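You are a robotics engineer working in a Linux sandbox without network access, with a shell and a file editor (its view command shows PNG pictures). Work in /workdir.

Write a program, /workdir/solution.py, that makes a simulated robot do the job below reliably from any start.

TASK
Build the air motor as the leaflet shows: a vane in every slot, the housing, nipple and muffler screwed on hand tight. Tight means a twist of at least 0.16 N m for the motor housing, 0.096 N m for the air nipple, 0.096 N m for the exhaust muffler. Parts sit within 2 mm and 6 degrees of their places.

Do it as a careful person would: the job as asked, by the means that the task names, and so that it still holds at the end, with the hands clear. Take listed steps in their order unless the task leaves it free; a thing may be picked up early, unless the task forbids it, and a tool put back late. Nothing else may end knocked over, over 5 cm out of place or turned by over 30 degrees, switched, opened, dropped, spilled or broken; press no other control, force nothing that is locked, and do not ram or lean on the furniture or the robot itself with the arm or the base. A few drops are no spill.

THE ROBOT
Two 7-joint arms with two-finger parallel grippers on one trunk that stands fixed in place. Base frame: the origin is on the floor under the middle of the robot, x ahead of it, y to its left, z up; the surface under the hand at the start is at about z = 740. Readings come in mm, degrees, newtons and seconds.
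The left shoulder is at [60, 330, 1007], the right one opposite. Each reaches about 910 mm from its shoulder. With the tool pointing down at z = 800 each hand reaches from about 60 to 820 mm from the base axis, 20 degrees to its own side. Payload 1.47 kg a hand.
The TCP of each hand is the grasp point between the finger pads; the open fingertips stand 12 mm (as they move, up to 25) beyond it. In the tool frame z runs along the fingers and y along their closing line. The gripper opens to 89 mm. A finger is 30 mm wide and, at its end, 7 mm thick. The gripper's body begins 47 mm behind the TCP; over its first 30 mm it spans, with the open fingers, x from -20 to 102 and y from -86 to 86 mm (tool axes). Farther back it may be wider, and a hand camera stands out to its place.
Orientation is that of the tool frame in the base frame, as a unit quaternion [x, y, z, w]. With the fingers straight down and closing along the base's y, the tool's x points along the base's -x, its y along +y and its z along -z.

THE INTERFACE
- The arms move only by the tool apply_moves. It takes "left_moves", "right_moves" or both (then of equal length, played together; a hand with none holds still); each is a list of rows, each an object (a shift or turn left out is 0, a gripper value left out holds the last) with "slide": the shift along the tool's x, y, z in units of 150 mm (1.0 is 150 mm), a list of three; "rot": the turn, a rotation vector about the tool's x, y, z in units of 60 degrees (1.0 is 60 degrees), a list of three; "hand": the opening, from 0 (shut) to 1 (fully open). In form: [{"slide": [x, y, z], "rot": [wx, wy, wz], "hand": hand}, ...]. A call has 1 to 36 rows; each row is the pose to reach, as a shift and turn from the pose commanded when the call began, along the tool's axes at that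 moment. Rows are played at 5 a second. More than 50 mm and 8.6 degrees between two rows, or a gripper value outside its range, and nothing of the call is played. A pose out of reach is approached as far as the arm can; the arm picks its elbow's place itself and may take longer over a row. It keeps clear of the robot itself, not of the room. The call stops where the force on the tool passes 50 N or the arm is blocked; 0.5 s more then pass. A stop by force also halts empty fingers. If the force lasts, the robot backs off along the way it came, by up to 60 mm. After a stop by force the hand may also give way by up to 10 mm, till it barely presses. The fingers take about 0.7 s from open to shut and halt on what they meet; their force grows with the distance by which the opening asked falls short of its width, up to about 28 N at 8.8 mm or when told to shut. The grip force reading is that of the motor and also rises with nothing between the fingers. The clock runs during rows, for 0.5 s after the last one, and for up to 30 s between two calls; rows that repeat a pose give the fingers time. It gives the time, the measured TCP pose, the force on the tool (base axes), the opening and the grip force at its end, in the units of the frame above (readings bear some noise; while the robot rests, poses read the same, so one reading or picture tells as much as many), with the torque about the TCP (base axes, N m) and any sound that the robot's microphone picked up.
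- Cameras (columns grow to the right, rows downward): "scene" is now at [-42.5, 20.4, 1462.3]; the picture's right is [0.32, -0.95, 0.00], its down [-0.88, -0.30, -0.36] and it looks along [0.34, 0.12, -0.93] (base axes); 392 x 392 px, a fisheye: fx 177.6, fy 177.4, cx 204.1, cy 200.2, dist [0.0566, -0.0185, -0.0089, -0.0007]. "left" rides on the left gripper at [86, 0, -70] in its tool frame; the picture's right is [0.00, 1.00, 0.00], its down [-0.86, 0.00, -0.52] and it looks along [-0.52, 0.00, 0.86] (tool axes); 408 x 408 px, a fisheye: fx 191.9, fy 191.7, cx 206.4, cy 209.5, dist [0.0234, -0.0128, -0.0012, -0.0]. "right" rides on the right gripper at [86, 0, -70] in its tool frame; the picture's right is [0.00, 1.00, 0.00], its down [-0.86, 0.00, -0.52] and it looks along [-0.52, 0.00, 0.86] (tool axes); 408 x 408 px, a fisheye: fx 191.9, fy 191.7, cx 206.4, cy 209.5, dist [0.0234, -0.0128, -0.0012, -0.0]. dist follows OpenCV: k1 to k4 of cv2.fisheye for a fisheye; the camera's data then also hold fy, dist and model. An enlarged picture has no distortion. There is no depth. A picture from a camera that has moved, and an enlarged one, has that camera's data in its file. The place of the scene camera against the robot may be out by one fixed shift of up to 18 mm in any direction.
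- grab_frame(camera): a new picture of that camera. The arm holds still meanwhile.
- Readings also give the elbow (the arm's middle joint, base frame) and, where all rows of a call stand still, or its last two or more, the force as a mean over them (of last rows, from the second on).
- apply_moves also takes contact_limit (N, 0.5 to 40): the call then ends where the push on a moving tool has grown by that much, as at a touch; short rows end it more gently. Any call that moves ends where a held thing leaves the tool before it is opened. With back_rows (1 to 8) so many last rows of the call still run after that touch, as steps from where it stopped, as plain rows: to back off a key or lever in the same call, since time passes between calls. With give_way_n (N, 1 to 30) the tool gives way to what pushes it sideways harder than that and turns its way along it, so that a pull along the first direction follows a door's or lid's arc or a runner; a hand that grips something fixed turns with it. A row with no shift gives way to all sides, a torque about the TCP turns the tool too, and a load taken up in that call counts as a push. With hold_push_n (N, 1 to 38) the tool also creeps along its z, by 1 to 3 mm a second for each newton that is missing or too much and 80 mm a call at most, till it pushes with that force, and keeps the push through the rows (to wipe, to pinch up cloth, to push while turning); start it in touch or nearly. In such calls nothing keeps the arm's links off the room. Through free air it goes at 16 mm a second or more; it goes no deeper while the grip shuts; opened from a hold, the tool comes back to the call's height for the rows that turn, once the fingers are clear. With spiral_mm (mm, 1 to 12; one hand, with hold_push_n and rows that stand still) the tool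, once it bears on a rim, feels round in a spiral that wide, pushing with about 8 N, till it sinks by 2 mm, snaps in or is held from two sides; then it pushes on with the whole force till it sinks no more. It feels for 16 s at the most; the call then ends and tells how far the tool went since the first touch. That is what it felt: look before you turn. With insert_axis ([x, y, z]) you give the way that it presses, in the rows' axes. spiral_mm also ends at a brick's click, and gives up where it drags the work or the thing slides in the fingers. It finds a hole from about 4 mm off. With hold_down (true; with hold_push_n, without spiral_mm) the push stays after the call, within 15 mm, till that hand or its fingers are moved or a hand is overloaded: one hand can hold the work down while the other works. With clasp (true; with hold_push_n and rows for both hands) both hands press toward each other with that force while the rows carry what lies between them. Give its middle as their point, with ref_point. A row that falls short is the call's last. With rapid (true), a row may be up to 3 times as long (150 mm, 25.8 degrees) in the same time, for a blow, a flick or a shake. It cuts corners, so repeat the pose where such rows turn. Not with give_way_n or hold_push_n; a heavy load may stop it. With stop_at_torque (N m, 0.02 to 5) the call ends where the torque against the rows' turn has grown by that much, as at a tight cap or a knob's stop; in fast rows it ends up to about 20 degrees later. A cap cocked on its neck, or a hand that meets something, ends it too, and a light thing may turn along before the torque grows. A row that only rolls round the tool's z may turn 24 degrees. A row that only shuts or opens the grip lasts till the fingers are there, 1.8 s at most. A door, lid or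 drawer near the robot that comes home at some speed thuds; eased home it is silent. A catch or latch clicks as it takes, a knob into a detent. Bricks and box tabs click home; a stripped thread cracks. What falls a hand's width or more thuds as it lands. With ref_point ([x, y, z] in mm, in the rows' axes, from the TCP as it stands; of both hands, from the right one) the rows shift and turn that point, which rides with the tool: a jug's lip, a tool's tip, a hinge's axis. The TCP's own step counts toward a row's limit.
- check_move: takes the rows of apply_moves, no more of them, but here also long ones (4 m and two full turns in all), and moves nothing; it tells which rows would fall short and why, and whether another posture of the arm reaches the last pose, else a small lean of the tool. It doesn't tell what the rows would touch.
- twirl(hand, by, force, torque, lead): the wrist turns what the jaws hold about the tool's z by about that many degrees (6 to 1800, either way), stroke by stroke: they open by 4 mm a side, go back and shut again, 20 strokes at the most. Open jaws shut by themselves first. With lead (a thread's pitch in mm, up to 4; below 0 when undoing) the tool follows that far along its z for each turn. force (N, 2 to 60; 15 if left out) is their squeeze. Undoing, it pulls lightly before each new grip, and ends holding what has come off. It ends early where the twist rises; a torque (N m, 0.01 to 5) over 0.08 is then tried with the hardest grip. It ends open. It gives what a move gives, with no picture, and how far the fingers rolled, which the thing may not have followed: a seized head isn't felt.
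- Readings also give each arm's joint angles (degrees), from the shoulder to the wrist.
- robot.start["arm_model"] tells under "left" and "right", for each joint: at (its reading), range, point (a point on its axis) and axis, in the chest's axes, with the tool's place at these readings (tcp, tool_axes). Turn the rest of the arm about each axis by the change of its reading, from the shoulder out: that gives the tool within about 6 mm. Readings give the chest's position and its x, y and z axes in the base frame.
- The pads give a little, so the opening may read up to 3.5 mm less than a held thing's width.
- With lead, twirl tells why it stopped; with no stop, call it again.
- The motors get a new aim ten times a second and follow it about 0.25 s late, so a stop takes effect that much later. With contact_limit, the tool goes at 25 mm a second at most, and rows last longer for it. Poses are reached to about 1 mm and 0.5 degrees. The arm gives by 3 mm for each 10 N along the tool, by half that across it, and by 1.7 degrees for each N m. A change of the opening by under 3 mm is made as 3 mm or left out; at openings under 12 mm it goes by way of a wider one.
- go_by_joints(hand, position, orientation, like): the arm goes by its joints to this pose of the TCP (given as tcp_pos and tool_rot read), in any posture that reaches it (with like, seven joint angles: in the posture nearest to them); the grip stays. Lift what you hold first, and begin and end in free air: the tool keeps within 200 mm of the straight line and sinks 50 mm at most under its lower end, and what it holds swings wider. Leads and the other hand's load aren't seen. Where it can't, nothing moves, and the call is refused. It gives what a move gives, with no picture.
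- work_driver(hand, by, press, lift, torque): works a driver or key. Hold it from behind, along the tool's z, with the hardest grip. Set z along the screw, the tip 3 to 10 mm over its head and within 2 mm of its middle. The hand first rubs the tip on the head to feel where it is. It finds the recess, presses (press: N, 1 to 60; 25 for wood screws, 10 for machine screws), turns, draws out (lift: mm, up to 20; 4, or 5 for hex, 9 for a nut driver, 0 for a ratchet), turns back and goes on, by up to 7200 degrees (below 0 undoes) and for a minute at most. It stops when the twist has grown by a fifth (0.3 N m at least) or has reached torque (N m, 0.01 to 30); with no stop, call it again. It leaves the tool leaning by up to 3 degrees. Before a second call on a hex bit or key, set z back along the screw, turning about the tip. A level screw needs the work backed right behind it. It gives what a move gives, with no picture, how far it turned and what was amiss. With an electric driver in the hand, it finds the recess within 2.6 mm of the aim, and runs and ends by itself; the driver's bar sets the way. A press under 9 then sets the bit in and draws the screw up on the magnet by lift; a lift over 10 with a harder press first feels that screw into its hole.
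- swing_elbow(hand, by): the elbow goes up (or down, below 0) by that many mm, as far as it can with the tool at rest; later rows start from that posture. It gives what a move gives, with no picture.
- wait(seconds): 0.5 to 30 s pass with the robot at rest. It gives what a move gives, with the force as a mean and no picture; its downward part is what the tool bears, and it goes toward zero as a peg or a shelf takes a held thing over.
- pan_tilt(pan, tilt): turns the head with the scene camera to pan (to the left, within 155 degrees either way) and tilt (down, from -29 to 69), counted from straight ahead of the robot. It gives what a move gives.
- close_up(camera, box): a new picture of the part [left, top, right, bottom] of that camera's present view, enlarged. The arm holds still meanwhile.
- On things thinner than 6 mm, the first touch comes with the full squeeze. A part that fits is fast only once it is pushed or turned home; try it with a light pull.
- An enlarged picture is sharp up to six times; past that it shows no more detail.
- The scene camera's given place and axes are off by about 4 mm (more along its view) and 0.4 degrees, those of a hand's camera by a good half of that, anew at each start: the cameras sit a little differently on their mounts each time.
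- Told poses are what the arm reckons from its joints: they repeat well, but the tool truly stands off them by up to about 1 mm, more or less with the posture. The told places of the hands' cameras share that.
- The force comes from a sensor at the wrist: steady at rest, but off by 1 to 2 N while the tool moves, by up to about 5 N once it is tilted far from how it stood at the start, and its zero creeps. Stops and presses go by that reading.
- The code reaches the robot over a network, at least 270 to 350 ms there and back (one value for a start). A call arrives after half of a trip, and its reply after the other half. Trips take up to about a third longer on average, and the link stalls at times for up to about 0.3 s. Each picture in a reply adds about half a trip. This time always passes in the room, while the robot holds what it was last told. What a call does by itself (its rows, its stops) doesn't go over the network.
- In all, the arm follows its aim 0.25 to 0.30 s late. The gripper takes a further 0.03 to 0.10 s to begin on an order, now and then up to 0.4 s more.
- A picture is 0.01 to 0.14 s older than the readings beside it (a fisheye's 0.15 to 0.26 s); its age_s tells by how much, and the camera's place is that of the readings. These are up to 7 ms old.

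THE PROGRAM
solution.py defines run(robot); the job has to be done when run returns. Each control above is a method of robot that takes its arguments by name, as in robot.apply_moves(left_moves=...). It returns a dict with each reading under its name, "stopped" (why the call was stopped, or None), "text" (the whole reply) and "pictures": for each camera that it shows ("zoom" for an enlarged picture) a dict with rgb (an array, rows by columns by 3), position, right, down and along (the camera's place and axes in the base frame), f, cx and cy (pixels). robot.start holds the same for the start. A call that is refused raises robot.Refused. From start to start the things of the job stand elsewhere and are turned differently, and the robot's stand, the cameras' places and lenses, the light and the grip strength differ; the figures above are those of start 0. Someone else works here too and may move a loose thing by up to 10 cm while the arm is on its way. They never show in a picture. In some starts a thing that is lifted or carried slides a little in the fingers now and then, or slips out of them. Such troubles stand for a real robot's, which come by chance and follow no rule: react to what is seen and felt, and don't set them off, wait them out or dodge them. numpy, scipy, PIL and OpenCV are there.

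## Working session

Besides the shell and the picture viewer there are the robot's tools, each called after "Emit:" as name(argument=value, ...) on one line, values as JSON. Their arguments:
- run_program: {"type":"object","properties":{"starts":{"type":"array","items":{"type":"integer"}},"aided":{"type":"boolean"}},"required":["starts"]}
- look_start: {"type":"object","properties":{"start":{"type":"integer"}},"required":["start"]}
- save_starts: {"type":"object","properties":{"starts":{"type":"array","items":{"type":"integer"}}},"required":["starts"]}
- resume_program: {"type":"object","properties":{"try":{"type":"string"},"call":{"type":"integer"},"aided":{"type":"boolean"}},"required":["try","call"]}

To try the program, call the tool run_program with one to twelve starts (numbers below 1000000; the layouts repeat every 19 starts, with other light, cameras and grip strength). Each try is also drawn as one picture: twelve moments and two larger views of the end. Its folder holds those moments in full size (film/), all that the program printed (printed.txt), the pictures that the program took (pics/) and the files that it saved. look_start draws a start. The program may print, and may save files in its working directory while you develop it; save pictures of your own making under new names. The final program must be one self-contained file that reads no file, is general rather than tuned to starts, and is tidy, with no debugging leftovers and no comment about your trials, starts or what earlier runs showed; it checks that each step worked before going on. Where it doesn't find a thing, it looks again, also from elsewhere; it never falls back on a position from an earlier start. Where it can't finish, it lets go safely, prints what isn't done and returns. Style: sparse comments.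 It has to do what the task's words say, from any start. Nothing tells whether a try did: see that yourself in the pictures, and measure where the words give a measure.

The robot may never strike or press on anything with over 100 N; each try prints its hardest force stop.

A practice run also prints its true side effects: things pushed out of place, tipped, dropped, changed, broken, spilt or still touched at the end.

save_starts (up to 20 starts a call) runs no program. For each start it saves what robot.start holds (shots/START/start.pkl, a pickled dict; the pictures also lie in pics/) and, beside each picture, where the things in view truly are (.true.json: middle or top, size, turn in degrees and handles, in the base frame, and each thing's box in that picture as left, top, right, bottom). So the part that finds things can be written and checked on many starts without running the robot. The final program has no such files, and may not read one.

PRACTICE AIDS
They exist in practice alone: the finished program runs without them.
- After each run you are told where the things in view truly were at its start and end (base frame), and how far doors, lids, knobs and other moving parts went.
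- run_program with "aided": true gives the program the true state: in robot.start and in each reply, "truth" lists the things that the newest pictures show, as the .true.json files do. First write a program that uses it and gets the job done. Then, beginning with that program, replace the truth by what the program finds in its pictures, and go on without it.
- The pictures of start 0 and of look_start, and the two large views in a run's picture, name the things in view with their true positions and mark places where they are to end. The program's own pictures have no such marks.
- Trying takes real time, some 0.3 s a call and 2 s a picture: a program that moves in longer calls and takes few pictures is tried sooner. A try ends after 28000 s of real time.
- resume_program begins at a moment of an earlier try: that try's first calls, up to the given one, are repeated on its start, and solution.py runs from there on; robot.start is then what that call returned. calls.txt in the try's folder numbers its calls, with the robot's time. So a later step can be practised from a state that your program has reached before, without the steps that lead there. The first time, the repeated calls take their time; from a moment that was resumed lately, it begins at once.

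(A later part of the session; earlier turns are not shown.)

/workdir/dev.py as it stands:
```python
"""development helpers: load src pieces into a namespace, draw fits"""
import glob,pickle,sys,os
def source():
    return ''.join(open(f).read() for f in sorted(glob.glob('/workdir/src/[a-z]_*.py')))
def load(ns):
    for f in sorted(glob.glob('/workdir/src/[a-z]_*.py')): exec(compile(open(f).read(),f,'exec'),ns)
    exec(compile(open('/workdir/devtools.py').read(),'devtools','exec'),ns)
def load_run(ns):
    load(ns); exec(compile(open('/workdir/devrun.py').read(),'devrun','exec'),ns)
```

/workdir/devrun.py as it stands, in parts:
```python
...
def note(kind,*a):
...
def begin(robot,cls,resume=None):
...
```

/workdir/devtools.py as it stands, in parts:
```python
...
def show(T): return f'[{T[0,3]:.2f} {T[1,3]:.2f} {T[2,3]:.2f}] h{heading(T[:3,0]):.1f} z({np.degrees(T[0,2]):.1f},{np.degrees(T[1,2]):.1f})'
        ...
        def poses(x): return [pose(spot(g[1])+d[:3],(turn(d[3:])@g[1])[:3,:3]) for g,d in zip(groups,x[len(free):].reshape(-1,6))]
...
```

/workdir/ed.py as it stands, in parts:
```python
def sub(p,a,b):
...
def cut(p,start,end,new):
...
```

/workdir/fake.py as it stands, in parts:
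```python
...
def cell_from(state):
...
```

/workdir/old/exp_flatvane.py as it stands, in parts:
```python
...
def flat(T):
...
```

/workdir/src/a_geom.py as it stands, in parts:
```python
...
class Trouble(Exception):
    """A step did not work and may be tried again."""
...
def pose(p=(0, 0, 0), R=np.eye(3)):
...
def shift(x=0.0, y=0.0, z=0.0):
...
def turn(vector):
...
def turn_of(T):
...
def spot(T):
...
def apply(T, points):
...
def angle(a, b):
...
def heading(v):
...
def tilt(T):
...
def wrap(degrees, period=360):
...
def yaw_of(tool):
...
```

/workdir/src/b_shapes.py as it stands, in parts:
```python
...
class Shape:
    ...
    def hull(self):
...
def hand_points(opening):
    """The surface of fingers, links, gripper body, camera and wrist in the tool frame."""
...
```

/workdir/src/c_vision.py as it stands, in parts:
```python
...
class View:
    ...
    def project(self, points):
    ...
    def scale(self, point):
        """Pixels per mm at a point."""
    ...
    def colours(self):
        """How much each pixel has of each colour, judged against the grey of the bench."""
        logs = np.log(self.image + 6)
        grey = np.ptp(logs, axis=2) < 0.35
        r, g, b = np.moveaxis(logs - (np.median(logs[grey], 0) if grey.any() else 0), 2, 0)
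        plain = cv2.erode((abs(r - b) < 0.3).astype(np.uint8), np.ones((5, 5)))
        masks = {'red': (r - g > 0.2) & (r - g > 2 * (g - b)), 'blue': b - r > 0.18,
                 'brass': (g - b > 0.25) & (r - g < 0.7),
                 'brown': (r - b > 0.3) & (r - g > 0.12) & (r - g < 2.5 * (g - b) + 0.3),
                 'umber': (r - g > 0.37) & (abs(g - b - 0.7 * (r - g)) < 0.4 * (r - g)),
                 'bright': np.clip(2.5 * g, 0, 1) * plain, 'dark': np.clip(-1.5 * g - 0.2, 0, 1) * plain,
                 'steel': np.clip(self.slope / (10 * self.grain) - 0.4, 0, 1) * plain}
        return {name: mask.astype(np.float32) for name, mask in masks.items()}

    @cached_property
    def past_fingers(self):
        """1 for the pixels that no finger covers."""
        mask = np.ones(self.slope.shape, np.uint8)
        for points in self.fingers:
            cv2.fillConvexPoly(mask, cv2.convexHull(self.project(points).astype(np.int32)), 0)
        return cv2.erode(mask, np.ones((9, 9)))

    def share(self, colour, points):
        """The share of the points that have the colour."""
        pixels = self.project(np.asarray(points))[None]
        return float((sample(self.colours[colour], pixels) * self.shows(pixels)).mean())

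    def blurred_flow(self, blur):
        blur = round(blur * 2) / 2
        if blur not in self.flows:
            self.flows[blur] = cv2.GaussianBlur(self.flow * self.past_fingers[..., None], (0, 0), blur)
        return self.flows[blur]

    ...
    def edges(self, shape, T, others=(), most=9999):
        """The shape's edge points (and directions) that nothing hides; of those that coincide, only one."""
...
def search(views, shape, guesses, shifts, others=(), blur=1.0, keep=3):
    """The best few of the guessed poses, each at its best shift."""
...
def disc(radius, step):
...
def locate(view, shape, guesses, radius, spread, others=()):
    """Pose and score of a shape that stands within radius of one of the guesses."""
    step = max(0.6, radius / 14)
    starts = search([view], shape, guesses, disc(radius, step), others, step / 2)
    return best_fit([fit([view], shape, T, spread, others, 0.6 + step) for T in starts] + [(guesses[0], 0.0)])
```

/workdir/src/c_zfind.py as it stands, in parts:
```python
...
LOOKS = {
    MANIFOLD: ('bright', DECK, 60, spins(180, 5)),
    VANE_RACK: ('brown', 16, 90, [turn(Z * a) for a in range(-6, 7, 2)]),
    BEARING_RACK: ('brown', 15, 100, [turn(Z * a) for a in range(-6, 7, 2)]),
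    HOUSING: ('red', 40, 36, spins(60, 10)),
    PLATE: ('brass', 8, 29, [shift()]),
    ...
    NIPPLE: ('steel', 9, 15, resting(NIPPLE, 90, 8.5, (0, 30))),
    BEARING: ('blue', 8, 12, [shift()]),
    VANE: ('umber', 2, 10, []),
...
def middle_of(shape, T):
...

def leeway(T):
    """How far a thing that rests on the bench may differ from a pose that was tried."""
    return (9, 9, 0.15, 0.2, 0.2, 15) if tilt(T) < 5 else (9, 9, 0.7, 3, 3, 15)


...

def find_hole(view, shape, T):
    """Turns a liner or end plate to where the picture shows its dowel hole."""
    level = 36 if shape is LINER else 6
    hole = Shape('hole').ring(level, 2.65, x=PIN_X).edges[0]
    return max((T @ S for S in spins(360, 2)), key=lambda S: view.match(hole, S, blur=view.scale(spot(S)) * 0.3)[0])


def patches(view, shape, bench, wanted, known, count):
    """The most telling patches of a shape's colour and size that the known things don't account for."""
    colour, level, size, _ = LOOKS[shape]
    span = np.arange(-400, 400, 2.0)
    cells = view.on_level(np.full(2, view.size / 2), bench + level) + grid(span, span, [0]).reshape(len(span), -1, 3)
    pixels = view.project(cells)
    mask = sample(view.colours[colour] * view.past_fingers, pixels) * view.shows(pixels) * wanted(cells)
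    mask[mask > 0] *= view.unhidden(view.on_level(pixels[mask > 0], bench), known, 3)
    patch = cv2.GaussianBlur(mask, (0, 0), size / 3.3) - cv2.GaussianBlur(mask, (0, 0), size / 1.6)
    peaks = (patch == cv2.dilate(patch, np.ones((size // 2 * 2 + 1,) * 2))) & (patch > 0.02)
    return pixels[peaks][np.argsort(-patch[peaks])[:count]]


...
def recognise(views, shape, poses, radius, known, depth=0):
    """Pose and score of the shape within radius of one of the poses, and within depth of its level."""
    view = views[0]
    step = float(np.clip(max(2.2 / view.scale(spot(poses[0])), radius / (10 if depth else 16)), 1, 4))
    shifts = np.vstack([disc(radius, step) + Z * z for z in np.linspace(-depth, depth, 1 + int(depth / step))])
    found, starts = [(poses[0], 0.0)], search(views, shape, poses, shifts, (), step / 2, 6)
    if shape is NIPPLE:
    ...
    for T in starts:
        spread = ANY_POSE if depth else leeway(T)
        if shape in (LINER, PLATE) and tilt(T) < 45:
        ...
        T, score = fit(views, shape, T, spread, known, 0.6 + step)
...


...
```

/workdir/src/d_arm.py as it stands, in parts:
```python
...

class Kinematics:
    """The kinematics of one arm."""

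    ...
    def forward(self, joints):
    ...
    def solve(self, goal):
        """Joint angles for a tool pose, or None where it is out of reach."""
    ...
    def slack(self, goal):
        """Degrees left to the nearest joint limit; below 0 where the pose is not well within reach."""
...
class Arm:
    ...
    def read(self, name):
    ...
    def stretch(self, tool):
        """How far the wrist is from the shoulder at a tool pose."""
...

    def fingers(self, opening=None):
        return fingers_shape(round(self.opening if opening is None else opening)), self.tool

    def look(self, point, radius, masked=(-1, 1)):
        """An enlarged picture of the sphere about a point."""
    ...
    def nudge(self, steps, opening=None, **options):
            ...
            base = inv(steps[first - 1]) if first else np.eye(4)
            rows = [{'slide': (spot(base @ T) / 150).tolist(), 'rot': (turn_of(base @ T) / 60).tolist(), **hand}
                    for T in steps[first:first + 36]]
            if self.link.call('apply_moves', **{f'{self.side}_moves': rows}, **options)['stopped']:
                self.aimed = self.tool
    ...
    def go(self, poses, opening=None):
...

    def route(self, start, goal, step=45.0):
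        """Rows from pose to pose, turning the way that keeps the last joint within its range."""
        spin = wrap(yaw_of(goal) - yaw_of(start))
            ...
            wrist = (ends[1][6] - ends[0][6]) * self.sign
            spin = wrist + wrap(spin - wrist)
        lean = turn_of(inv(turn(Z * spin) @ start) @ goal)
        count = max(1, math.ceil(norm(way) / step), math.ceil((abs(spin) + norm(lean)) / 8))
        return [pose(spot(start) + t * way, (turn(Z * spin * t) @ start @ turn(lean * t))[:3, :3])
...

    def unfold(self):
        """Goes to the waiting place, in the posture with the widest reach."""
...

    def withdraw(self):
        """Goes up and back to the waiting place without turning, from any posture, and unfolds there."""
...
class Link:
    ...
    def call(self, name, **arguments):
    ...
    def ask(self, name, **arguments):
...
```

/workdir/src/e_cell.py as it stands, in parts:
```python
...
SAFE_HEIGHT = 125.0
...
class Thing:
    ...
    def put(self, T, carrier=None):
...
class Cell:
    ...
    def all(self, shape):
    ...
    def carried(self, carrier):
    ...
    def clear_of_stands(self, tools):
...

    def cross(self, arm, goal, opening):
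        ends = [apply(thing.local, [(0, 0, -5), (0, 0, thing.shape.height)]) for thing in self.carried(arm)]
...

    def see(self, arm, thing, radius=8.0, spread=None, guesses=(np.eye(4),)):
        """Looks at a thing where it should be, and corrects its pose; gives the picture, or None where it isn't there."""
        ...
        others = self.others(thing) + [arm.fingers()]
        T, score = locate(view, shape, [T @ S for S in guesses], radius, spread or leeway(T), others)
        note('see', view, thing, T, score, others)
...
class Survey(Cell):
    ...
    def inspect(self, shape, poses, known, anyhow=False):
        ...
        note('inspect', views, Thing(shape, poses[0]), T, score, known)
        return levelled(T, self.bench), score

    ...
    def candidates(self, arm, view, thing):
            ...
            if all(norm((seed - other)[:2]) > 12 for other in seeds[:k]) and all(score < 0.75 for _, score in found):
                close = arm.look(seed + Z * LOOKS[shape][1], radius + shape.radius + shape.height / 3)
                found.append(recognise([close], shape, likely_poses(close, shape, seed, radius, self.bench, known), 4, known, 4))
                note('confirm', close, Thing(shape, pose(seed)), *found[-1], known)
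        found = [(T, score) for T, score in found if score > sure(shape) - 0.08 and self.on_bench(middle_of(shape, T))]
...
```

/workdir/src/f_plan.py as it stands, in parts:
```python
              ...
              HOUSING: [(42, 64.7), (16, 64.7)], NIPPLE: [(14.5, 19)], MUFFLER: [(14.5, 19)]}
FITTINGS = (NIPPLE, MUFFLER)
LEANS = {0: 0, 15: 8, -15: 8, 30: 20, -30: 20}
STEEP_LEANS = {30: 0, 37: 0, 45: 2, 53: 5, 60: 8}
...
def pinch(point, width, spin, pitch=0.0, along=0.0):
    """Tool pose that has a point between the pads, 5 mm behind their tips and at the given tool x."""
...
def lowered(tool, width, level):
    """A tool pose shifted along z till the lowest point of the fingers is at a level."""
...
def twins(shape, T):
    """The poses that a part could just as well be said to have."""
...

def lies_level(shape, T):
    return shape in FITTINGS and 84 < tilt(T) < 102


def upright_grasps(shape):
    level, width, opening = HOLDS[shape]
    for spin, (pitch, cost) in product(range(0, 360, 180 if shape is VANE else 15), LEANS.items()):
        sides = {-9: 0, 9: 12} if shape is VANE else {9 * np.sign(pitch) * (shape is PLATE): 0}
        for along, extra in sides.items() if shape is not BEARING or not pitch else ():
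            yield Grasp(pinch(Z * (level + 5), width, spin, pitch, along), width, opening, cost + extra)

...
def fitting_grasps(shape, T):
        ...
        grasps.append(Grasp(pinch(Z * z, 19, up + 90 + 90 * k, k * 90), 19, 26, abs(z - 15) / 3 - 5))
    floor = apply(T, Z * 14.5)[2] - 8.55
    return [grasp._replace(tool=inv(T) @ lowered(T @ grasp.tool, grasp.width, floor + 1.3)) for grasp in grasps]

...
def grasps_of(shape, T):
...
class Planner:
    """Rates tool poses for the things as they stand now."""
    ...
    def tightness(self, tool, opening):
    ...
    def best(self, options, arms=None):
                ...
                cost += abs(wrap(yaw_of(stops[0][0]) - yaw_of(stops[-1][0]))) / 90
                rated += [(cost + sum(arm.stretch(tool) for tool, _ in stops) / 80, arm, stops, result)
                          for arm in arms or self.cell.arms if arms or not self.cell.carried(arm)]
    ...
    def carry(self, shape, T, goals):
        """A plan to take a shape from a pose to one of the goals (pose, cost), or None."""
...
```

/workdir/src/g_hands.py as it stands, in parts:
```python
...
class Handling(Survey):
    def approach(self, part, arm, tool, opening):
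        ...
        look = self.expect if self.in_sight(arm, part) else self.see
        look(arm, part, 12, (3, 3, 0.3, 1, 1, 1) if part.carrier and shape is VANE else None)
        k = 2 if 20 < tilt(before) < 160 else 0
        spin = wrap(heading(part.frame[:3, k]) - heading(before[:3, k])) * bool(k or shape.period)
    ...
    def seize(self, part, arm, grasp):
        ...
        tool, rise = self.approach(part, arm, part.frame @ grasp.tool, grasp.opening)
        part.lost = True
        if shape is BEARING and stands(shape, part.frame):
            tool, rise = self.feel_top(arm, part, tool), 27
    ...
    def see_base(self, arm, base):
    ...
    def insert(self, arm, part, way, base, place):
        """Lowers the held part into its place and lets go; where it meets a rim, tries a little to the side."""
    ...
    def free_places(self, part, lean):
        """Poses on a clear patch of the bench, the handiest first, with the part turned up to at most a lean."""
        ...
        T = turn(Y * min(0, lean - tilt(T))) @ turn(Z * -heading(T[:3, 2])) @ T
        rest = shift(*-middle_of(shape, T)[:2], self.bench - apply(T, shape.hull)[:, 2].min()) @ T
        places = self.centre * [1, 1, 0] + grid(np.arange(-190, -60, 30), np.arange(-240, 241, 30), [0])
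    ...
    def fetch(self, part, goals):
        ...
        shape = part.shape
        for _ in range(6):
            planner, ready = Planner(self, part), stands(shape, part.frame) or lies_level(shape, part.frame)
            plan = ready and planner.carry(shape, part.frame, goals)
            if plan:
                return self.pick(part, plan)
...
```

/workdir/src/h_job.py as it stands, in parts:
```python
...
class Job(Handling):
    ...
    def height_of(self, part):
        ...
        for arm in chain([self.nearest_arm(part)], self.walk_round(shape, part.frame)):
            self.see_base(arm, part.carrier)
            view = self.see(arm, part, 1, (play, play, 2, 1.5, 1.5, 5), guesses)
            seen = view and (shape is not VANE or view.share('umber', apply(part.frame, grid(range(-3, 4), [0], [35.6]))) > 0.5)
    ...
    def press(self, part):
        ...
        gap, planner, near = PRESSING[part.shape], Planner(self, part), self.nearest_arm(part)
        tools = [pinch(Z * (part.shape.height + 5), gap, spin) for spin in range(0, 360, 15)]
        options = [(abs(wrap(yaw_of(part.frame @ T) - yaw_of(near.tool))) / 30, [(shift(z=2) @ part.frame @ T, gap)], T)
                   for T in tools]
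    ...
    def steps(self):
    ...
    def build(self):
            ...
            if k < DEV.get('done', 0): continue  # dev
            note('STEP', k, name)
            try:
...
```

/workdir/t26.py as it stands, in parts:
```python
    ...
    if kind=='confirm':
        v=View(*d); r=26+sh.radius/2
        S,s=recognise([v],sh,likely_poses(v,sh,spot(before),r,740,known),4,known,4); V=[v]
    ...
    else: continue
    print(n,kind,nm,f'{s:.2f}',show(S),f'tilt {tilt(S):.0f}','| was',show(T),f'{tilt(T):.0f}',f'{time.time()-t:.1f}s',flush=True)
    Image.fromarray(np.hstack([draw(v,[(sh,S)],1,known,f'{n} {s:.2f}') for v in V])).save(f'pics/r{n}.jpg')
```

```bash
cd /workdir && cp -r src old/src_g && cat > t29.py <<'E'
from fake import *
import time
c=cell_from('033_start2/state593.pkl')
for t in c.things: print(t.shape.name,show(t.frame)) if not t.carrier else 0
v=[t for t in c.all(VANE) if t.carrier is c.the(VANE_RACK)][0]
for h in range(0,180,15):
    T=shift(490,-20,741.5)@turn(Z*h)@turn(X*90)@shift(z=-17.8)
    v.put(T); p=Planner(c,v); t=time.time(); out=[]
    for lean in (0,30):
        pl=p.carry(VANE,T,[(S,k/6) for k,S in enumerate(c.free_places(v,lean))]); out.append(pl and (pl.arm.side,show(pl.start@pl.grasp.tool)))
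    n=sum(p.tightness(S@g.tool,g.opening)<1e9 for S in twins(VANE,T) for g in grasps_of(VANE,S) if g.width<20)
    print(h,show(T),n,out,f'{time.time()-t:.1f}')
E
python3 t29.py
```

```text
manifold [620.25 -21.20 740.25] h90.1 z(-0.3,0.1)
stand [740.50 219.94 740.00] h-9.5 z(0.0,0.0)
rack [510.56 224.93 739.99] h0.2 z(-0.0,0.0)
stand [724.50 -260.06 740.00] h0.0 z(0.0,0.0)
rack [628.52 -274.84 739.99] h-0.1 z(-0.0,-0.0)
housing [471.67 -138.01 739.99] h12.5 z(0.0,0.0)
muffler [489.24 -204.58 749.40] h-12.3 z(-12.1,-55.7)
nipple [594.20 -233.84 748.58] h-35.5 z(-33.3,-46.6)
end plate [618.33 297.12 739.98] h-146.1 z(0.0,-0.0)
0 [490.00 -2.20 741.50] h0.0 z(0.0,-57.3) 46 [('left', '[490.00 -6.42 767.19] h-90.0 z(0.0,-49.6)'), ('right', '[490.00 -22.05 770.36] h90.0 z(0.0,28.6)')] 5.8
15 [485.39 -2.81 741.50] h15.0 z(14.8,-55.3) 52 [('left', '[483.64 3.74 767.19] h-75.0 z(12.8,-47.9)'), ('right', '[490.53 -21.98 770.36] h105.0 z(-7.4,27.7)')] 6.4
30 [481.10 -4.58 741.50] h30.0 z(28.6,-49.6) 62 [('left', '[483.48 -8.70 770.36] h120.0 z(14.3,-24.8)'), ('right', '[491.02 -21.77 770.36] h120.0 z(-14.3,24.8)')] 7.1
45 [477.41 -7.41 741.50] h45.0 z(40.5,-40.5) 60 [('left', '[480.77 -10.77 770.36] h135.0 z(20.3,-20.3)'), ('right', '[491.45 -21.45 770.36] h135.0 z(-20.3,20.3)')] 6.8
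60 [474.58 -11.10 741.50] h60.0 z(49.6,-28.6) 58 [('left', '[478.70 -13.48 770.36] h150.0 z(24.8,-14.3)'), ('right', '[491.77 -21.02 770.36] h150.0 z(-24.8,14.3)')] 5.9
75 [472.81 -15.39 741.50] h75.0 z(55.3,-14.8) 48 [('left', '[477.40 -16.62 770.36] h165.0 z(27.7,-7.4)'), ('right', '[491.98 -20.53 770.36] h165.0 z(-27.7,7.4)')] 4.9
90 [472.20 -20.00 741.50] h90.0 z(57.3,-0.0) 48 [('left', '[476.95 -20.00 770.36] h180.0 z(28.6,-0.0)'), ('right', '[492.05 -20.00 770.36] h180.0 z(-28.6,0.0)')] 4.9
105 [472.81 -24.61 741.50] h105.0 z(55.3,14.8) 48 [('left', '[477.40 -23.38 770.36] h-165.0 z(27.7,7.4)'), ('right', '[491.98 -19.47 770.36] h-165.0 z(-27.7,-7.4)')] 4.8
120 [474.58 -28.90 741.50] h120.0 z(49.6,28.6) 50 [('right', '[478.70 -26.52 770.36] h-150.0 z(24.8,14.3)'), ('left', '[491.77 -18.98 770.36] h-150.0 z(-24.8,-14.3)')] 4.9
135 [477.41 -32.59 741.50] h135.0 z(40.5,40.5) 58 [('right', '[480.77 -29.23 770.36] h-135.0 z(20.3,20.3)'), ('left', '[491.45 -18.55 770.36] h-135.0 z(-20.3,-20.3)')] 6.4
150 [481.10 -35.42 741.50] h150.0 z(28.6,49.6) 50 [('left', '[496.52 -8.70 770.36] h60.0 z(-14.3,-24.8)'), ('left', '[494.01 -13.06 769.68] h-120.0 z(-20.3,-35.1)')] 6.8
165 [485.39 -37.19 741.50] h165.0 z(14.8,55.3) 46 [('left', '[493.52 -6.88 767.19] h-105.0 z(-12.8,-47.9)'), ('left', '[492.08 -12.25 769.68] h-105.0 z(-10.5,-39.1)')] 6.3
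```

```bash
cd /workdir && cat > e1.py <<'E'
from ed import *
sub('c_vision.py','''    starts = search([view], shape, guesses, disc(radius, step), others, step / 2)
''','''    starts = search([view], shape, guesses, disc(radius, step), others, step / 2) + guesses[:1]
''')
sub('c_vision.py','''        masks = {'red': (r - g > 0.2) & (r - g > 2 * (g - b)), 'blue': b - r > 0.18,
''','''        steel = np.clip(self.slope / (10 * self.grain) - 0.4, 0, 1) * plain
        masks = {'red': (r - g > 0.2) & (r - g > 2 * (g - b)), 'steel': steel, 'blue and steel': (b - r > 0.18) + 0.6 * steel,
''')
sub('c_vision.py',''' * plain,
                 'steel': np.clip(self.slope / (10 * self.grain) - 0.4, 0, 1) * plain}''',''' * plain}''')
sub('c_zfind.py',"BEARING: ('blue', 8","BEARING: ('blue and steel', 8")
sub('c_vision.py','''    def past_fingers(self):
        """1 for the pixels that no finger covers."""''','''    def mask(self):
        """1 for the pixels that searches go by: those that no finger covers."""''')
sub('c_vision.py','self.flow * self.past_fingers[..., None]','self.flow * self.mask[..., None]')
sub('c_zfind.py','view.past_fingers','view.mask')
sub('c_vision.py','''    def share(self, colour, points):''','''    def discount(self, things):
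        """Keeps searches away from the edges that the things account for."""
        for shape, T in things:
            for pixel in self.project(apply(T, self.edges(shape, T, things)[:, :3])).astype(int).tolist():
                cv2.circle(self.mask, pixel, round(1.2 * self.scale(spot(T))), 0, -1)

    def share(self, colour, points):''')
sub('e_cell.py','''                close = arm.look(seed + Z * LOOKS[shape][1], radius + shape.radius + shape.height / 3)
''','''                close = arm.look(seed + Z * LOOKS[shape][1], radius + shape.radius + shape.height / 3)
                close.discount(known)
''')
cut('c_zfind.py','def leeway(T):','def find_hole','''def is_square(shape, T):
    """Whether a thing rests on a level face."""
    return tilt(T) < 4 or shape is VANE and abs(T[2, :3]).max() > 0.99


def leeway(shape, T):
    """How far a thing that rests on the bench may differ from a pose that was tried."""
    return (9, 9, 0.15, 0.2, 0.2, 15) if is_square(shape, T) else (9, 9, 0.7, 3, 3, 15)


def levelled(shape, T, bench):
    """A pose that was seen nearly level, or nearly on the bench, made exactly so."""
    if is_square(shape, T):
        k, middle = abs(T[2, :3]).argmax(), middle_of(shape, T)
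        T = pose(middle) @ turn(np.degrees(np.cross(T[:3, k] * np.sign(T[2, k]), Z))) @ pose(-middle) @ T
    height = apply(T, shape.hull)[:, 2].min() - bench
    return shift(z=-height) @ T if height < 1.5 else T


''')
sub('c_zfind.py','ANY_POSE if depth else leeway(T)','ANY_POSE if depth else leeway(shape, T)')
sub('e_cell.py','spread or leeway(T)','spread or leeway(shape, T)')
sub('e_cell.py','levelled(T, self.bench)','levelled(shape, T, self.bench)')
sub('g_hands.py','''        look(arm, part, 12, (3, 3, 0.3, 1, 1, 1) if part.carrier and shape is VANE else None)
''','''        look(arm, part, *((3, (3, 3, 0.3, 1, 1, 1)) if part.carrier and shape is VANE else (12,)))
''')
sub('g_hands.py','''        for _ in range(6):
            planner, ready''','''        for _ in range(6):
            if not part.carrier:
                part.put(levelled(shape, part.frame, self.bench))
            planner, ready''')
# arm
sub('d_arm.py','''    def fingers(self, opening=None):''','''    def strain(self, tool):
        """Grows as the wrist gets far from the shoulder, and as the last joint nears the end of its range."""
        twist = abs(wrap(yaw_of(tool) - heading(spot(tool) - self.kinematics.shoulder)))
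        return self.stretch(tool) / 80 + max(0, 35 - twist) / 2

    def fingers(self, opening=None):''')
sub('f_plan.py','sum(arm.stretch(tool) for tool, _ in stops) / 80','sum(arm.strain(tool) for tool, _ in stops)')
sub('d_arm.py','''            rows = [{'slide': (spot(base @ T) / 150).tolist(), 'rot': (turn_of(base @ T) / 60).tolist(), **hand}
                    for T in steps[first:first + 36]]
''','''            rows = [row_of(base @ T) | hand for T in steps[first:first + 36]]
''')
sub('d_arm.py','''class Kinematics:''','''def row_of(step):
    return {'slide': (spot(step) / 150).tolist(), 'rot': (turn_of(step) / 60).tolist()}


class Kinematics:''')
sub('d_arm.py','''    def route(self, start, goal, step=45.0):
        """Rows from pose to pose, turning the way that keeps the last joint within its range."""''','''    def can_wind(self, poses):
        """Whether the last joint has the range for a run of poses."""
        rows = [row_of(inv(self.aimed) @ T) for T in poses[::-1 - len(poses) // 30][::-1]]
        return 'joint 7' not in self.link.ask('check_move', **{f'{self.side}_moves': rows})['text']

    def route(self, start, goal, step=45.0, laps=0):
        """Rows from pose to pose, turning the way that should keep the last joint within its range, and laps more."""''')
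sub('d_arm.py','''            spin = wrist + wrap(spin - wrist)
''','''            spin = wrist + wrap(spin - wrist)
        spin += 360 * laps
''')
cut('d_arm.py','    def unfold(self):','    def withdraw','''    def swing(self, joints):
        """Goes to a posture by the joints; False where the robot finds no way."""
        T = self.kinematics.forward(joints)[0]
        with suppress(Trouble):
            self.link.call('go_by_joints', hand=self.side, position=spot(T).tolist(),
                           orientation=Rotation.from_matrix(T[:3, :3]).as_quat().tolist(), like=joints.tolist())
            self.aimed = self.tool
            return True
        return False

    def unfold(self):
        """Takes the posture with the widest reach at the waiting place, if need be by way of an upright upper arm."""
        now, rest = self.read('joint angles'), self.kinematics.solve(self.home)
        first, last = np.r_[now[0], 0, now[2], 95, now[4:]], np.r_[rest[0], 0, 0, 95, 0, 85, rest[6]]
        if not self.swing(rest):
            for joints in ((now + first) / 2, *np.linspace(first, last, 5), rest):
                self.swing(joints)

''')
cut('e_cell.py','    def cross(self, arm, goal, opening):','    def see(self','''    def detour(self, arm, start, end, laps):
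        """Rows between two raised poses, drawn back as far as the leaflets and the arm's reach need."""
        for back in (0, 40, 90, 150, 220):
            a, b = shift(-back) @ start, shift(-back) @ end
            rows = arm.route(a, b, laps=laps)
            if self.clear_of_stands(rows) and all(arm.kinematics.slack(T) > 0 for T in rows[::3]):
                break
        return arm.route(start, a) + rows + arm.route(b, end) if back else rows

    def cross(self, arm, goal, opening):
        ends = [apply(thing.local, [(0, 0, -5), (0, 0, thing.shape.height)]) for thing in self.carried(arm)]
        outline = np.vstack([hand_points(20), *ends])
        start, end = (shift(z=max(0, self.bench + SAFE_HEIGHT - apply(T, outline)[:, 2].min())) @ T for T in (arm.aimed, goal))
        rise = arm.route(arm.aimed, start, 25)
        ways = (self.detour(arm, start, end, laps) + arm.route(end, goal, 25) + [goal] * 2 for laps in (0, -1, 1))
        rows = next((rows for rows in ways if arm.can_wind(rise + rows)), None)
        if rows is None:
            arm.kinematics.limits[6] *= 0.94
            raise Trouble(f'the {arm.side} wrist cannot turn that far')
        if opening is not None:
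            arm.go(rise)
            rise = []
        arm.go(rise + rows, opening)

''')
# seats
sub('h_job.py','''            self.see_base(arm, part.carrier)
            view = self.see(arm, part, 1,''','''            if angle(spot(arm.tool @ arm.mount) - apply(part.frame, Z * shape.height), Z) < 14:
                continue
            self.see_base(arm, part.carrier)
            view = self.see(arm, part, 1,''')
sub('h_job.py','''        tools = [pinch(Z * (part.shape.height + 5), gap, spin) for spin in range(0, 360, 15)]
''','''        tools = [pinch(Z * (part.shape.height + 5), gap, spin, 0, along)
                 for spin, along in product(range(0, 360, 15), (-9, 9) if part.shape is VANE else (0,))]
''')
sub('h_job.py','''            part.lost = True
            raise Trouble(f'the {part.shape.name} is not on its seat')''','''            part.lost = height == math.inf or part.shape is not VANE
            raise Trouble(f'the {part.shape.name} is not on its seat')''')
E
python3 e1.py && python3 lint.py; grep -n "past_fingers\|levelled\|leeway" *.py src/* | grep -v "^e1\|^lib0" | cut -c1-140; python3 -c "
import dev; dev.load(globals())
for s in (BEARING,LINER,ROTOR,VANE,PLATE,HOUSING,NIPPLE,MUFFLER): print(s.name,s.hull[:,2].min(),s.hull[:,2].max(),s.height)"
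```

```text
undefined note in transit
undefined show in transit
undefined note in see
undefined note in see_held
undefined note in inspect
undefined note in pick_out
undefined note in candidates
undefined note in find_again
undefined note in seize
undefined note in feel_top
undefined note in descend
undefined note in pick
undefined show in pick
undefined note in lower
undefined note in align
undefined note in drag
undefined note in height_of
undefined note in press
undefined note in screw
undefined note in tighten
undefined note in persist
undefined DEV in build
undefined note in build
unused globals ['Job']
unused methods ['build']
unknown attrs []
long lines [] lines 1909
t10.py:11:    print(sh.name,v[0],f'{view.scale(seed):.1f} {sc:.2f}',middle_of(sh,T),show(T),f'flipped {locate(view,sh,[F],8,leeway(F))[1]:.2
t21.py:8:        elif abs(T[2,3]-740)<1.5 and tilt(T)<2: G.append([[v],levelled(T,740),(3,3,0.1,.2,.2,3),o])
t21.py:11:                if -1<T[2,3]-740-z<2.6 and len(G)<60: G.append([[v],levelled(T,740+z) if abs(T[2,3]-740-z)<1.5 else shift(*spot(T)
src/c_zfind.py:61:def leeway(shape, T):
src/c_zfind.py:66:def levelled(shape, T, bench):
src/c_zfind.py:153:        spread = ANY_POSE if depth else leeway(shape, T)
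src/e_cell.py:110:        T, score = locate(view, shape, [T @ S for S in guesses], radius, spread or leeway(shape, T), others)
src/e_cell.py:203:        return levelled(shape, T, self.bench), score
src/g_hands.py:246:                part.put(levelled(shape, part.frame, self.bench))
bearing 0.0 8.0 8
liner 0.16 36.0 36
rotor 0.0 79.5 79.5
vane 0.0 35.6 35.6
end plate 0.35 14.3 14.2
housing 0.0 69.3 69.3
nipple 0.0 44.1 44.1
muffler 0.0 42.1 42.1
```

```bash
cd /workdir && cat > e2.py <<'E'
from ed import *
sub('f_plan.py','''def lies_level(shape, T):
    return shape in FITTINGS and 84 < tilt(T) < 102


''','')
sub('f_plan.py','''FITTINGS = (NIPPLE, MUFFLER)
''','')
sub('c_zfind.py','''def leeway(shape, T):''','''def lies_level(shape, T):
    return shape in (NIPPLE, MUFFLER) and 84 < tilt(T) < 102


def underside(shape, T):
    """The level on which a thing rests; a lying hexagon is taken to rest on a flat."""
    return apply(T, Z * 14.5)[2] - 8.55 if lies_level(shape, T) else apply(T, shape.hull)[:, 2].min()


def leeway(shape, T):''')
sub('c_zfind.py','height = apply(T, shape.hull)[:, 2].min() - bench','height = underside(shape, T) - bench')
sub('f_plan.py','''    floor = apply(T, Z * 14.5)[2] - 8.55
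    return [grasp._replace(tool=inv(T) @ lowered(T @ grasp.tool, grasp.width, floor + 1.3)) for grasp in grasps]''',
'''    return [grasp._replace(tool=inv(T) @ lowered(T @ grasp.tool, grasp.width, underside(shape, T) + 1.3)) for grasp in grasps]''')
sub('g_hands.py','self.bench - apply(T, shape.hull)[:, 2].min()) @ T','self.bench - underside(shape, T)) @ T')
sub('h_job.py',"note('STEP', k, name)","note('STEP', k, name, *[a.read('joint angles').round()[[0, 1, 2, 6]] for a in self.arms])")
E
python3 e2.py && python3 lint.py | grep -v "undefined note"; grep -n FITTINGS src/* t8.py; cat > solution.py <<'E'
import sys,os; sys.path.insert(0,'/workdir')
import dev; dev.load_run(globals())
def run(robot):
    c=begin(robot,Job,'033_start6/state261.pkl' if 'start6' in os.getcwd() else '033_start7/state191.pkl')
    sw=Arm.swing
    def s(a,j):
        r=sw(a,j); print(r,show(a.tool),a.read('joint angles'),c.link.reading['t']); return r
    Arm.swing=s
    for a in c.arms:
        a.aimed=a.tool; a.asked=0 if a.opening<40 else a.opening; print(a.side,show(a.tool),a.read('joint angles')); a.unfold()
E
./par.sh t8.py 2>&1 | cut -c1-200 | tail -22; python3 t26.py 033_start0 486 499 514 533 | cut -c1-200
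```

```text
undefined show in transit
undefined show in pick
undefined DEV in build
unused globals ['Job']
unused methods ['build']
unknown attrs []
long lines [] lines 1912
0:  bea r90>90/0 lin l-179>-105/0 rot r-228>-225/0 van l-180>-105/0 van l-180>15/0 van r0>75/15 van r0>-45/15 van r-180>-165/0 van r-180>-225/0 end l-35>-210/0 bea r75>75/0 hou r78>75/0 [r92] nip r47>
1:  bea r90>90/0 lin r-46>75/0 rot r-142>-135/0 van l-180>-135/0 van l-180>-255/0 van l-180>45/0 van r0>-15/0 van l-180>-75/0 van r0>-15/0* end l27>-195/0 bea r-165>-165/0 hou r-78>-75/0 [r92] nip r-3
2:  bea r90>90/0 lin l33>-120/0 rot l15>15/0 van l-180>-240/0 van l-180>60/0 van l-180>-120/0 van l-180>-0/0 van r0>-60/0 van l-180>-0/0* end l-146>90/0 bea r75>75/0 hou r73>75/0 [r92] nip r-125>-30/3
3:  SLIDE r[-28  -7   0] bea r90>90/0 lin r-11>75/0 rot r-239>-240/0 van l-180>-0/15 van l-180>-60/15 van r0>60/15 van r0>-240/15 van r0>-180/0 van r-180>-120/0 end l61>-75/15 bea r60>60/0 hou r-106>-
4:  SLIDE l[-35   0   0] bea l90>90/0 lin l-77>-105/0 rot l14>15/0 van l-180>-210/0 van l-180>-90/0 van l-180>90/0 van l-180>30/0 van l-180>-150/0 van l-180>-210/0* end l-116>-105/0 bea r-225>-225/0 h
5:  bea l-90>-90/0 lin l-36>-240/0 rot l-196>-195/0 van l-180>-135/0 van l-180>-255/0 van l-180>45/0 van l-180>-75/0 van l-180>-195/0* van l-180>-180/-0 => van r0>-15/0* end l-152>-90/0 bea r90>90/0 h
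6:  SLIDE l[-14   0   0] bea r90>90/0 lin l23>-75/0 rot r-102>-105/0 van l-180>-135/0 van l-180>-255/0 van l-180>45/0 van l-180>-75/0 van r0>-15/0 van r0>-15/0* end l-50>60/0 bea r75>75/0 hou l31>30/0
7:  bea l90>90/0 lin l-128>-240/0 rot l37>30/0 van l-180>-150/0 van l-180>-210/0 van l-180>-90/0 van l-180>90/0 van l-180>30/0 van l-180>-210/0* end l-33>90/0 bea r90>90/0 => bea l30>30/0 hou l-101>-1
8:  bea r90>90/0 lin l11>-240/0 rot r-128>-135/0 van l-180>-150/0 van l-180>-210/0 van l-180>-90/0 van l-180>90/0 van l-180>30/0 van r0>-30/0 end l-266>-255/0 bea r75>75/0 hou r-262>-255/0 [l92] nip l
9:  bea r90>90/0 lin r-156>90/0 rot r-159>-165/0 van l-180>-150/0 van l-180>-90/0 van l-180>90/0 van r0>-30/0 van r-180>-210/0 van l-180>30/0 end l-184>90/0 bea r60>60/0 hou r74>75/0 [r92] nip r-254>-
10:  bea r90>90/0 => bea l90>90/0 lin l31>-105/0 rot r-81>-120/-15 van l-180>-195/0 van l-180>-135/0 van l-180>-255/0 van l-180>45/0 van l-180>-75/0 van l-180>-195/0* end l-170>-90/0 bea r90>90/0 => b
11:  bea r90>90/0 lin l-127>-75/0 rot r-111>-105/0 van l-180>-165/0 van l-180>-225/0 van l-180>75/0 van l-180>15/0 van l-180>-105/0 van r0>-45/0 end l-84>90/0 bea r75>75/0 hou l-98>-105/0 [l92] nip l-
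12:  bea r90>90/0 lin l-254>-75/0 rot r-90>-90/0 van l-180>-150/0 van l-180>-210/0 van l-180>-90/0 van l-180>90/0 van l-180>30/0 van r0>-30/0 end l-64>75/0 bea r75>75/0 hou r73>75/0 [r92] nip r-157>-3
13:  SLIDE r[-21   0   0] bea r90>90/0 lin l-256>-255/0 rot r-148>-150/0 van l-180>-240/0 van l-180>60/0 van l-180>-120/0 van l-180>-60/0 van r0>-0/0 van r0>-0/0* end l-106>90/0 bea r75>75/0 hou l-245
14:  bea r90>90/0 lin l-201>90/0 rot l73>75/0 van l-180>-165/0 van l-180>-225/0 van l-180>75/0 van l-180>-105/0 van l-180>15/0 van r0>-45/0 end l-89>90/0 bea r90>90/0 hou l80>75/0 [l92] nip r-84>-30/3
15:  bea r90>90/0 lin l-182>90/0 rot l-221>-225/0 van l-180>-165/0 van l-180>-225/0 van l-180>75/0 van l-180>15/0 van l-180>-105/0 van l-180>-45/0 end l40>90/0 bea r75>75/0 hou r-254>-255/0 [l92] nip 
16:  bea r60>-270/0 lin l-111>90/0 rot r-214>-210/0 van l-180>-150/0 van l-180>-210/0 van l-180>-90/0 van l-180>90/0 van l-180>30/0 van r0>-30/0 end l-135>90/0 bea r-225>-225/0 hou r-251>-255/0 [l92] 
17:  bea r90>90/0 lin l-227>90/0 rot r89>-270/0 van l-180>-135/0 van l-180>-255/0 van l-180>45/0 van l-180>-75/0 van r0>-15/0 van r0>-15/0* end l-35>-150/0 bea r75>75/0 hou r82>75/0 [r92] nip r-259>-1
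18:  bea r90>90/0 => bea l-90>-90/0 lin l-183>90/0 rot r-135>-135/-15 van l-180>-180/0 van l-180>-240/0 van l-180>60/0 van l-180>-120/0 van l-180>-60/0 van l-180>0/0 end l-63>-105/0 bea r-90>-90/0 => 
486 confirm bearing 0.55 [670.36 -85.18 766.55] h151.5 z(-1.5,11.4) tilt 12 | was [670.36 -85.18 766.55] h151.5 z(-1.5,11.4) 12 1.2s
499 confirm bearing 0.56 [670.53 -85.51 761.50] h-107.2 z(-18.1,6.6) tilt 20 | was [670.53 -85.51 761.50] h-107.2 z(-18.1,6.6) 20 1.3s
514 confirm bearing 0.59 [669.54 -83.15 765.15] h-110.9 z(-12.7,8.3) tilt 15 | was [669.54 -83.15 765.15] h-110.9 z(-12.7,8.3) 15 1.4s
533 confirm bearing 0.58 [672.37 -85.06 762.57] h-68.0 z(-50.4,-20.1) tilt 71 | was [672.37 -85.06 762.57] h-68.0 z(-50.4,-20.1) 71 1.2s
```

Emit:
resume_program(try="033_start6", call=437)

```text
start 6: the program ran to its end; ended at 866 s after 2 calls; force stops 0; side effects: none; picture: runs/036_start6/film.png
truly, at the start (base frame, mm): motor bearing middle [580.0, -183.0, 768.0], turned -90.0 degrees; motor bearing middle [580.0, -239.0, 768.0], turned -90.0 degrees; cylinder liner middle [376.0, 255.0, 758.0], turned 8.0 degrees; slotted rotor middle [493.0, -354.0, 780.0], turned 168.0 degrees; rotor vane middle [460.0, 365.0, 762.0], turned 0.0 degrees; rotor vane middle [460.0, 329.0, 762.0], turned 0.0 degrees; rotor vane middle [460.0, 293.0, 762.0], turned 0.0 degrees; rotor vane middle [460.0, 257.0, 762.0], turned 0.0 degrees; rotor vane middle [460.0, 221.0, 762.0], turned 0.0 degrees; rotor vane middle [460.0, 185.0, 762.0], turned 0.0 degrees; end plate middle [608.0, 179.0, 747.0], turned 160.0 degrees; motor housing middle [443.0, 43.0, 774.0], turned 91.0 degrees; air nipple middle [485.0, -38.0, 748.0], turned -92.0 degrees; exhaust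 muffler middle [490.0, -262.0, 748.0], turned -165.0 degrees; motor manifold middle [570.0, 30.0, 777.0], turned -90.0 degrees; motor leaflet middle [815.0, 274.0, 873.0], turned -106.0 degrees
truly, at the end (base frame, mm): motor bearing middle [580.0, -239.0, 768.0], turned -90.0 degrees; cylinder liner middle [550.0, 31.0, 792.0], turned -91.0 degrees; slotted rotor middle [551.0, 30.0, 806.0], turned -165.0 degrees; rotor vane middle [324.0, -62.0, 745.0], turned 115.0 degrees; end plate middle [608.0, 179.0, 747.0], turned 160.0 degrees; motor housing middle [443.0, 43.0, 774.0], turned 91.0 degrees; air nipple middle [483.0, -38.0, 748.0], turned -91.0 degrees; exhaust muffler middle [490.0, -262.0, 748.0], turned -165.0 degrees
left [298.50 449.70 1001.70] h-89.8 z(0.2,0.2) [ 12.  -50.1 -28.2 146.1 -21.7  80.8 -93.3]
True [300.20 449.90 999.90] h-89.8 z(-0.0,0.2) [ -24.8  -42.4   -1.2  147.1   -1.    75.2 -115.3] 859.4
right [297.40 -448.80 995.20] h-33.0 z(0.7,0.6) [  59.8   43.3 -121.3  128.4 -142.7  -80.5  135.6]
True [300.10 -449.80 999.90] h90.0 z(-0.2,0.0) [ -24.8  -42.2   -1.3  147.    -1.    75.4 -115.4] 866.0
```

Emit:
resume_program(try="033_start7", call=268)

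```text
start 7: the program ran to its end; ended at 537 s after 2 calls; force stops 0; side effects: none; picture: runs/037_start7/film.png
truly, at the start (base frame, mm): motor bearing middle [630.0, -83.0, 768.0], turned -90.0 degrees; motor bearing middle [630.0, -139.0, 768.0], turned -90.0 degrees; cylinder liner middle [484.0, 209.0, 758.0], turned 22.0 degrees; slotted rotor middle [520.0, -127.0, 780.0], turned -143.0 degrees; rotor vane middle [510.0, 465.0, 762.0], turned 0.0 degrees; rotor vane middle [510.0, 429.0, 762.0], turned 0.0 degrees; rotor vane middle [510.0, 393.0, 762.0], turned 0.0 degrees; rotor vane middle [510.0, 357.0, 762.0], turned 0.0 degrees; rotor vane middle [510.0, 321.0, 762.0], turned 0.0 degrees; rotor vane middle [510.0, 285.0, 762.0], turned 0.0 degrees; end plate middle [608.0, 387.0, 747.0], turned 147.0 degrees; motor housing middle [520.0, -19.0, 774.0], turned -11.0 degrees; air nipple middle [520.0, 54.0, 748.0], turned -61.0 degrees; exhaust muffler middle [424.0, 110.0, 748.0], turned -148.0 degrees; motor manifold middle [620.0, 130.0, 777.0], turned -90.0 degrees; motor leaflet middle [860.0, 348.0, 873.0], turned -92.0 degrees
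truly, at the end (base frame, mm): motor bearing middle [630.0, -139.0, 768.0], turned -90.0 degrees; cylinder liner middle [620.0, 129.0, 792.0], turned -91.0 degrees; slotted rotor middle [621.0, 130.0, 806.0], turned -60.0 degrees; rotor vane middle [608.0, 122.0, 792.0], turned 29.0 degrees; rotor vane middle [535.0, 227.0, 741.0], turned 153.0 degrees; rotor vane middle [510.0, 357.0, 762.0], turned 0.0 degrees; rotor vane middle [510.0, 321.0, 762.0], turned 0.0 degrees; rotor vane middle [510.0, 285.0, 762.0], turned 0.0 degrees; end plate middle [608.0, 387.0, 747.0], turned 147.0 degrees; motor housing middle [520.0, -19.0, 774.0], turned -11.0 degrees; air nipple middle [520.0, 54.0, 748.0], turned -61.0 degrees; exhaust muffler middle [424.0, 110.0, 748.0], turned -148.0 degrees
left [299.90 451.70 1004.10] h36.2 z(6.0,3.4) [  62.7   47.6 -128.2  131.6 -138.8  -79.7  134.3]
True [299.70 450.20 1000.20] h-90.2 z(0.2,-0.1) [ -25.   -42.5   -1.3  147.1   -0.8   75.3 -115.9] 535.9
right [299.70 -449.00 1000.90] h90.0 z(-0.1,-0.2) [ -23.2  -42.5   -2.3  147.    -1.9   75.5 -114.5]
True [299.90 -450.40 999.70] h90.0 z(-0.1,-0.2) [ -27.2  -42.3    0.6  147.1    0.2   75.3 -116.8] 537.0
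```

```bash
cd /workdir && sed -i 's/v=View(\*d); r=26/v=View(*d); v.discount(known); r=26/' t26.py && python3 t26.py 033_start0 486 499 506 514 518 529 533 590| cut -c1-200
```

```text
486 confirm bearing 0.60 [673.05 -88.14 764.27] h-138.3 z(-30.2,35.8) tilt 55 | was [670.36 -85.18 766.55] h151.5 z(-1.5,11.4) 12 1.2s
499 confirm bearing 0.52 [672.51 -85.98 761.54] h-103.3 z(-47.0,12.0) tilt 58 | was [670.53 -85.51 761.50] h-107.2 z(-18.1,6.6) 20 1.2s
506 confirm bearing 0.70 [673.48 -105.63 749.95] h-0.3 z(-0.3,-57.3) tilt 88 | was [670.33 -85.82 763.11] h-112.5 z(-13.7,14.6) 20 1.3s
514 confirm bearing 0.59 [669.67 -84.40 762.09] h-159.0 z(-8.6,12.3) tilt 15 | was [669.54 -83.15 765.15] h-110.9 z(-12.7,8.3) 15 1.5s
518 confirm bearing 0.52 [666.43 -84.05 761.41] h30.5 z(14.1,-22.1) tilt 27 | was [668.30 -84.99 762.29] h-61.3 z(-17.9,-5.0) 19 1.4s
529 confirm bearing 0.54 [670.18 -84.46 768.90] h-134.6 z(-35.6,35.0) tilt 61 | was [667.90 -83.66 762.26] h-159.1 z(-6.9,16.1) 18 1.4s
533 confirm bearing 0.67 [655.27 -112.28 774.09] h-175.5 z(-4.3,55.8) tilt 78 | was [672.37 -85.06 762.57] h-68.0 z(-50.4,-20.1) 71 1.4s
590 confirm bearing 0.52 [666.05 -84.14 761.50] h29.9 z(13.6,-23.9) tilt 29 | was [666.02 -85.47 768.15] h-86.8 z(-25.1,-6.7) 27 1.4s
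```

Emit:
resume_program(try="033_start6", call=276)

```text
start 6: the program ran to its end; ended at 561 s after 9 calls; force stops 0; side effects: motor vane4 is still touched; picture: runs/038_start6/film.png
truly, at the start (base frame, mm): motor bearing middle [580.0, -183.0, 768.0], turned -90.0 degrees; motor bearing middle [580.0, -239.0, 768.0], turned -90.0 degrees; cylinder liner middle [376.0, 255.0, 758.0], turned 8.0 degrees; slotted rotor middle [493.0, -354.0, 780.0], turned 168.0 degrees; rotor vane middle [460.0, 365.0, 762.0], turned 0.0 degrees; rotor vane middle [460.0, 329.0, 762.0], turned 0.0 degrees; rotor vane middle [460.0, 293.0, 762.0], turned 0.0 degrees; rotor vane middle [460.0, 257.0, 762.0], turned 0.0 degrees; rotor vane middle [460.0, 221.0, 762.0], turned 0.0 degrees; rotor vane middle [460.0, 185.0, 762.0], turned 0.0 degrees; end plate middle [608.0, 179.0, 747.0], turned 160.0 degrees; motor housing middle [443.0, 43.0, 774.0], turned 91.0 degrees; air nipple middle [485.0, -38.0, 748.0], turned -92.0 degrees; exhaust muffler middle [490.0, -262.0, 748.0], turned -165.0 degrees; motor manifold middle [570.0, 30.0, 777.0], turned -90.0 degrees; motor leaflet middle [815.0, 274.0, 873.0], turned -106.0 degrees
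truly, at the end (base frame, mm): motor bearing middle [580.0, -239.0, 768.0], turned -90.0 degrees; cylinder liner middle [551.0, 31.0, 792.0], turned -89.0 degrees; slotted rotor middle [550.0, 31.0, 806.0], turned -165.0 degrees; rotor vane middle [486.0, 564.0, 1067.0], turned -89.0 degrees; end plate middle [608.0, 179.0, 747.0], turned 160.0 degrees; motor housing middle [443.0, 43.0, 774.0], turned 91.0 degrees; air nipple middle [483.0, -38.0, 748.0], turned -91.0 degrees; exhaust muffler middle [490.0, -262.0, 748.0], turned -165.0 degrees; filter lid middle [445.0, 700.0, 754.0], turned -90.0 degrees; filter element middle [445.0, 780.0, 751.0], turned -90.0 degrees
left [299.80 450.30 1000.00] h-75.0 z(0.1,-0.5) [-129.1   75.9  135.   142.1  -44.4  103.   -50.5]
False [299.80 450.30 1000.00] h-75.0 z(0.1,-0.5) [-129.1   75.9  135.   142.1  -44.4  103.   -50.5] 543.8
True [372.70 505.40 1088.70] h-60.3 z(-8.5,20.1) [-125.1   40.1  133.3  118.   -46.2  105.3  -48.6] 546.2
True [479.60 468.90 1163.30] h-44.7 z(-12.4,40.3) [-125.5   -0.4  130.9   94.5  -44.   103.   -50.8] 548.1
True [474.60 486.70 1131.40] h-63.3 z(-13.7,30.3) [-127.8    0.1  125.5   95.   -33.2   98.4  -67.1] 549.9
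True [474.80 502.70 1111.00] h-74.9 z(-12.4,19.6) [-130.4   -0.5  119.7   94.6  -21.7   94.1  -84.1] 552.3
True [479.60 519.80 1100.60] h-82.8 z(-7.7,9.0) [-132.9   -0.5  114.1   94.7  -10.6   89.6 -100.5] 555.3
True [486.30 543.40 1100.50] h-90.0 z(0.1,-0.1) [-135.5    0.   108.9   95.     0.1   84.9 -116.7] 558.6
False [486.30 543.40 1100.50] h-90.0 z(0.1,-0.1) [-135.5    0.   108.9   95.     0.1   84.9 -116.7] 558.6
right [302.00 -451.70 998.90] h90.2 z(-0.0,0.2) [ 23.3 -54.1 -35.8 145.  -28.2  84.1 -86.7]
True [300.10 -449.70 1000.00] h89.8 z(-0.2,0.0) [ -24.6  -42.3   -1.4  147.1   -1.    75.3 -115.3] 561.0
```

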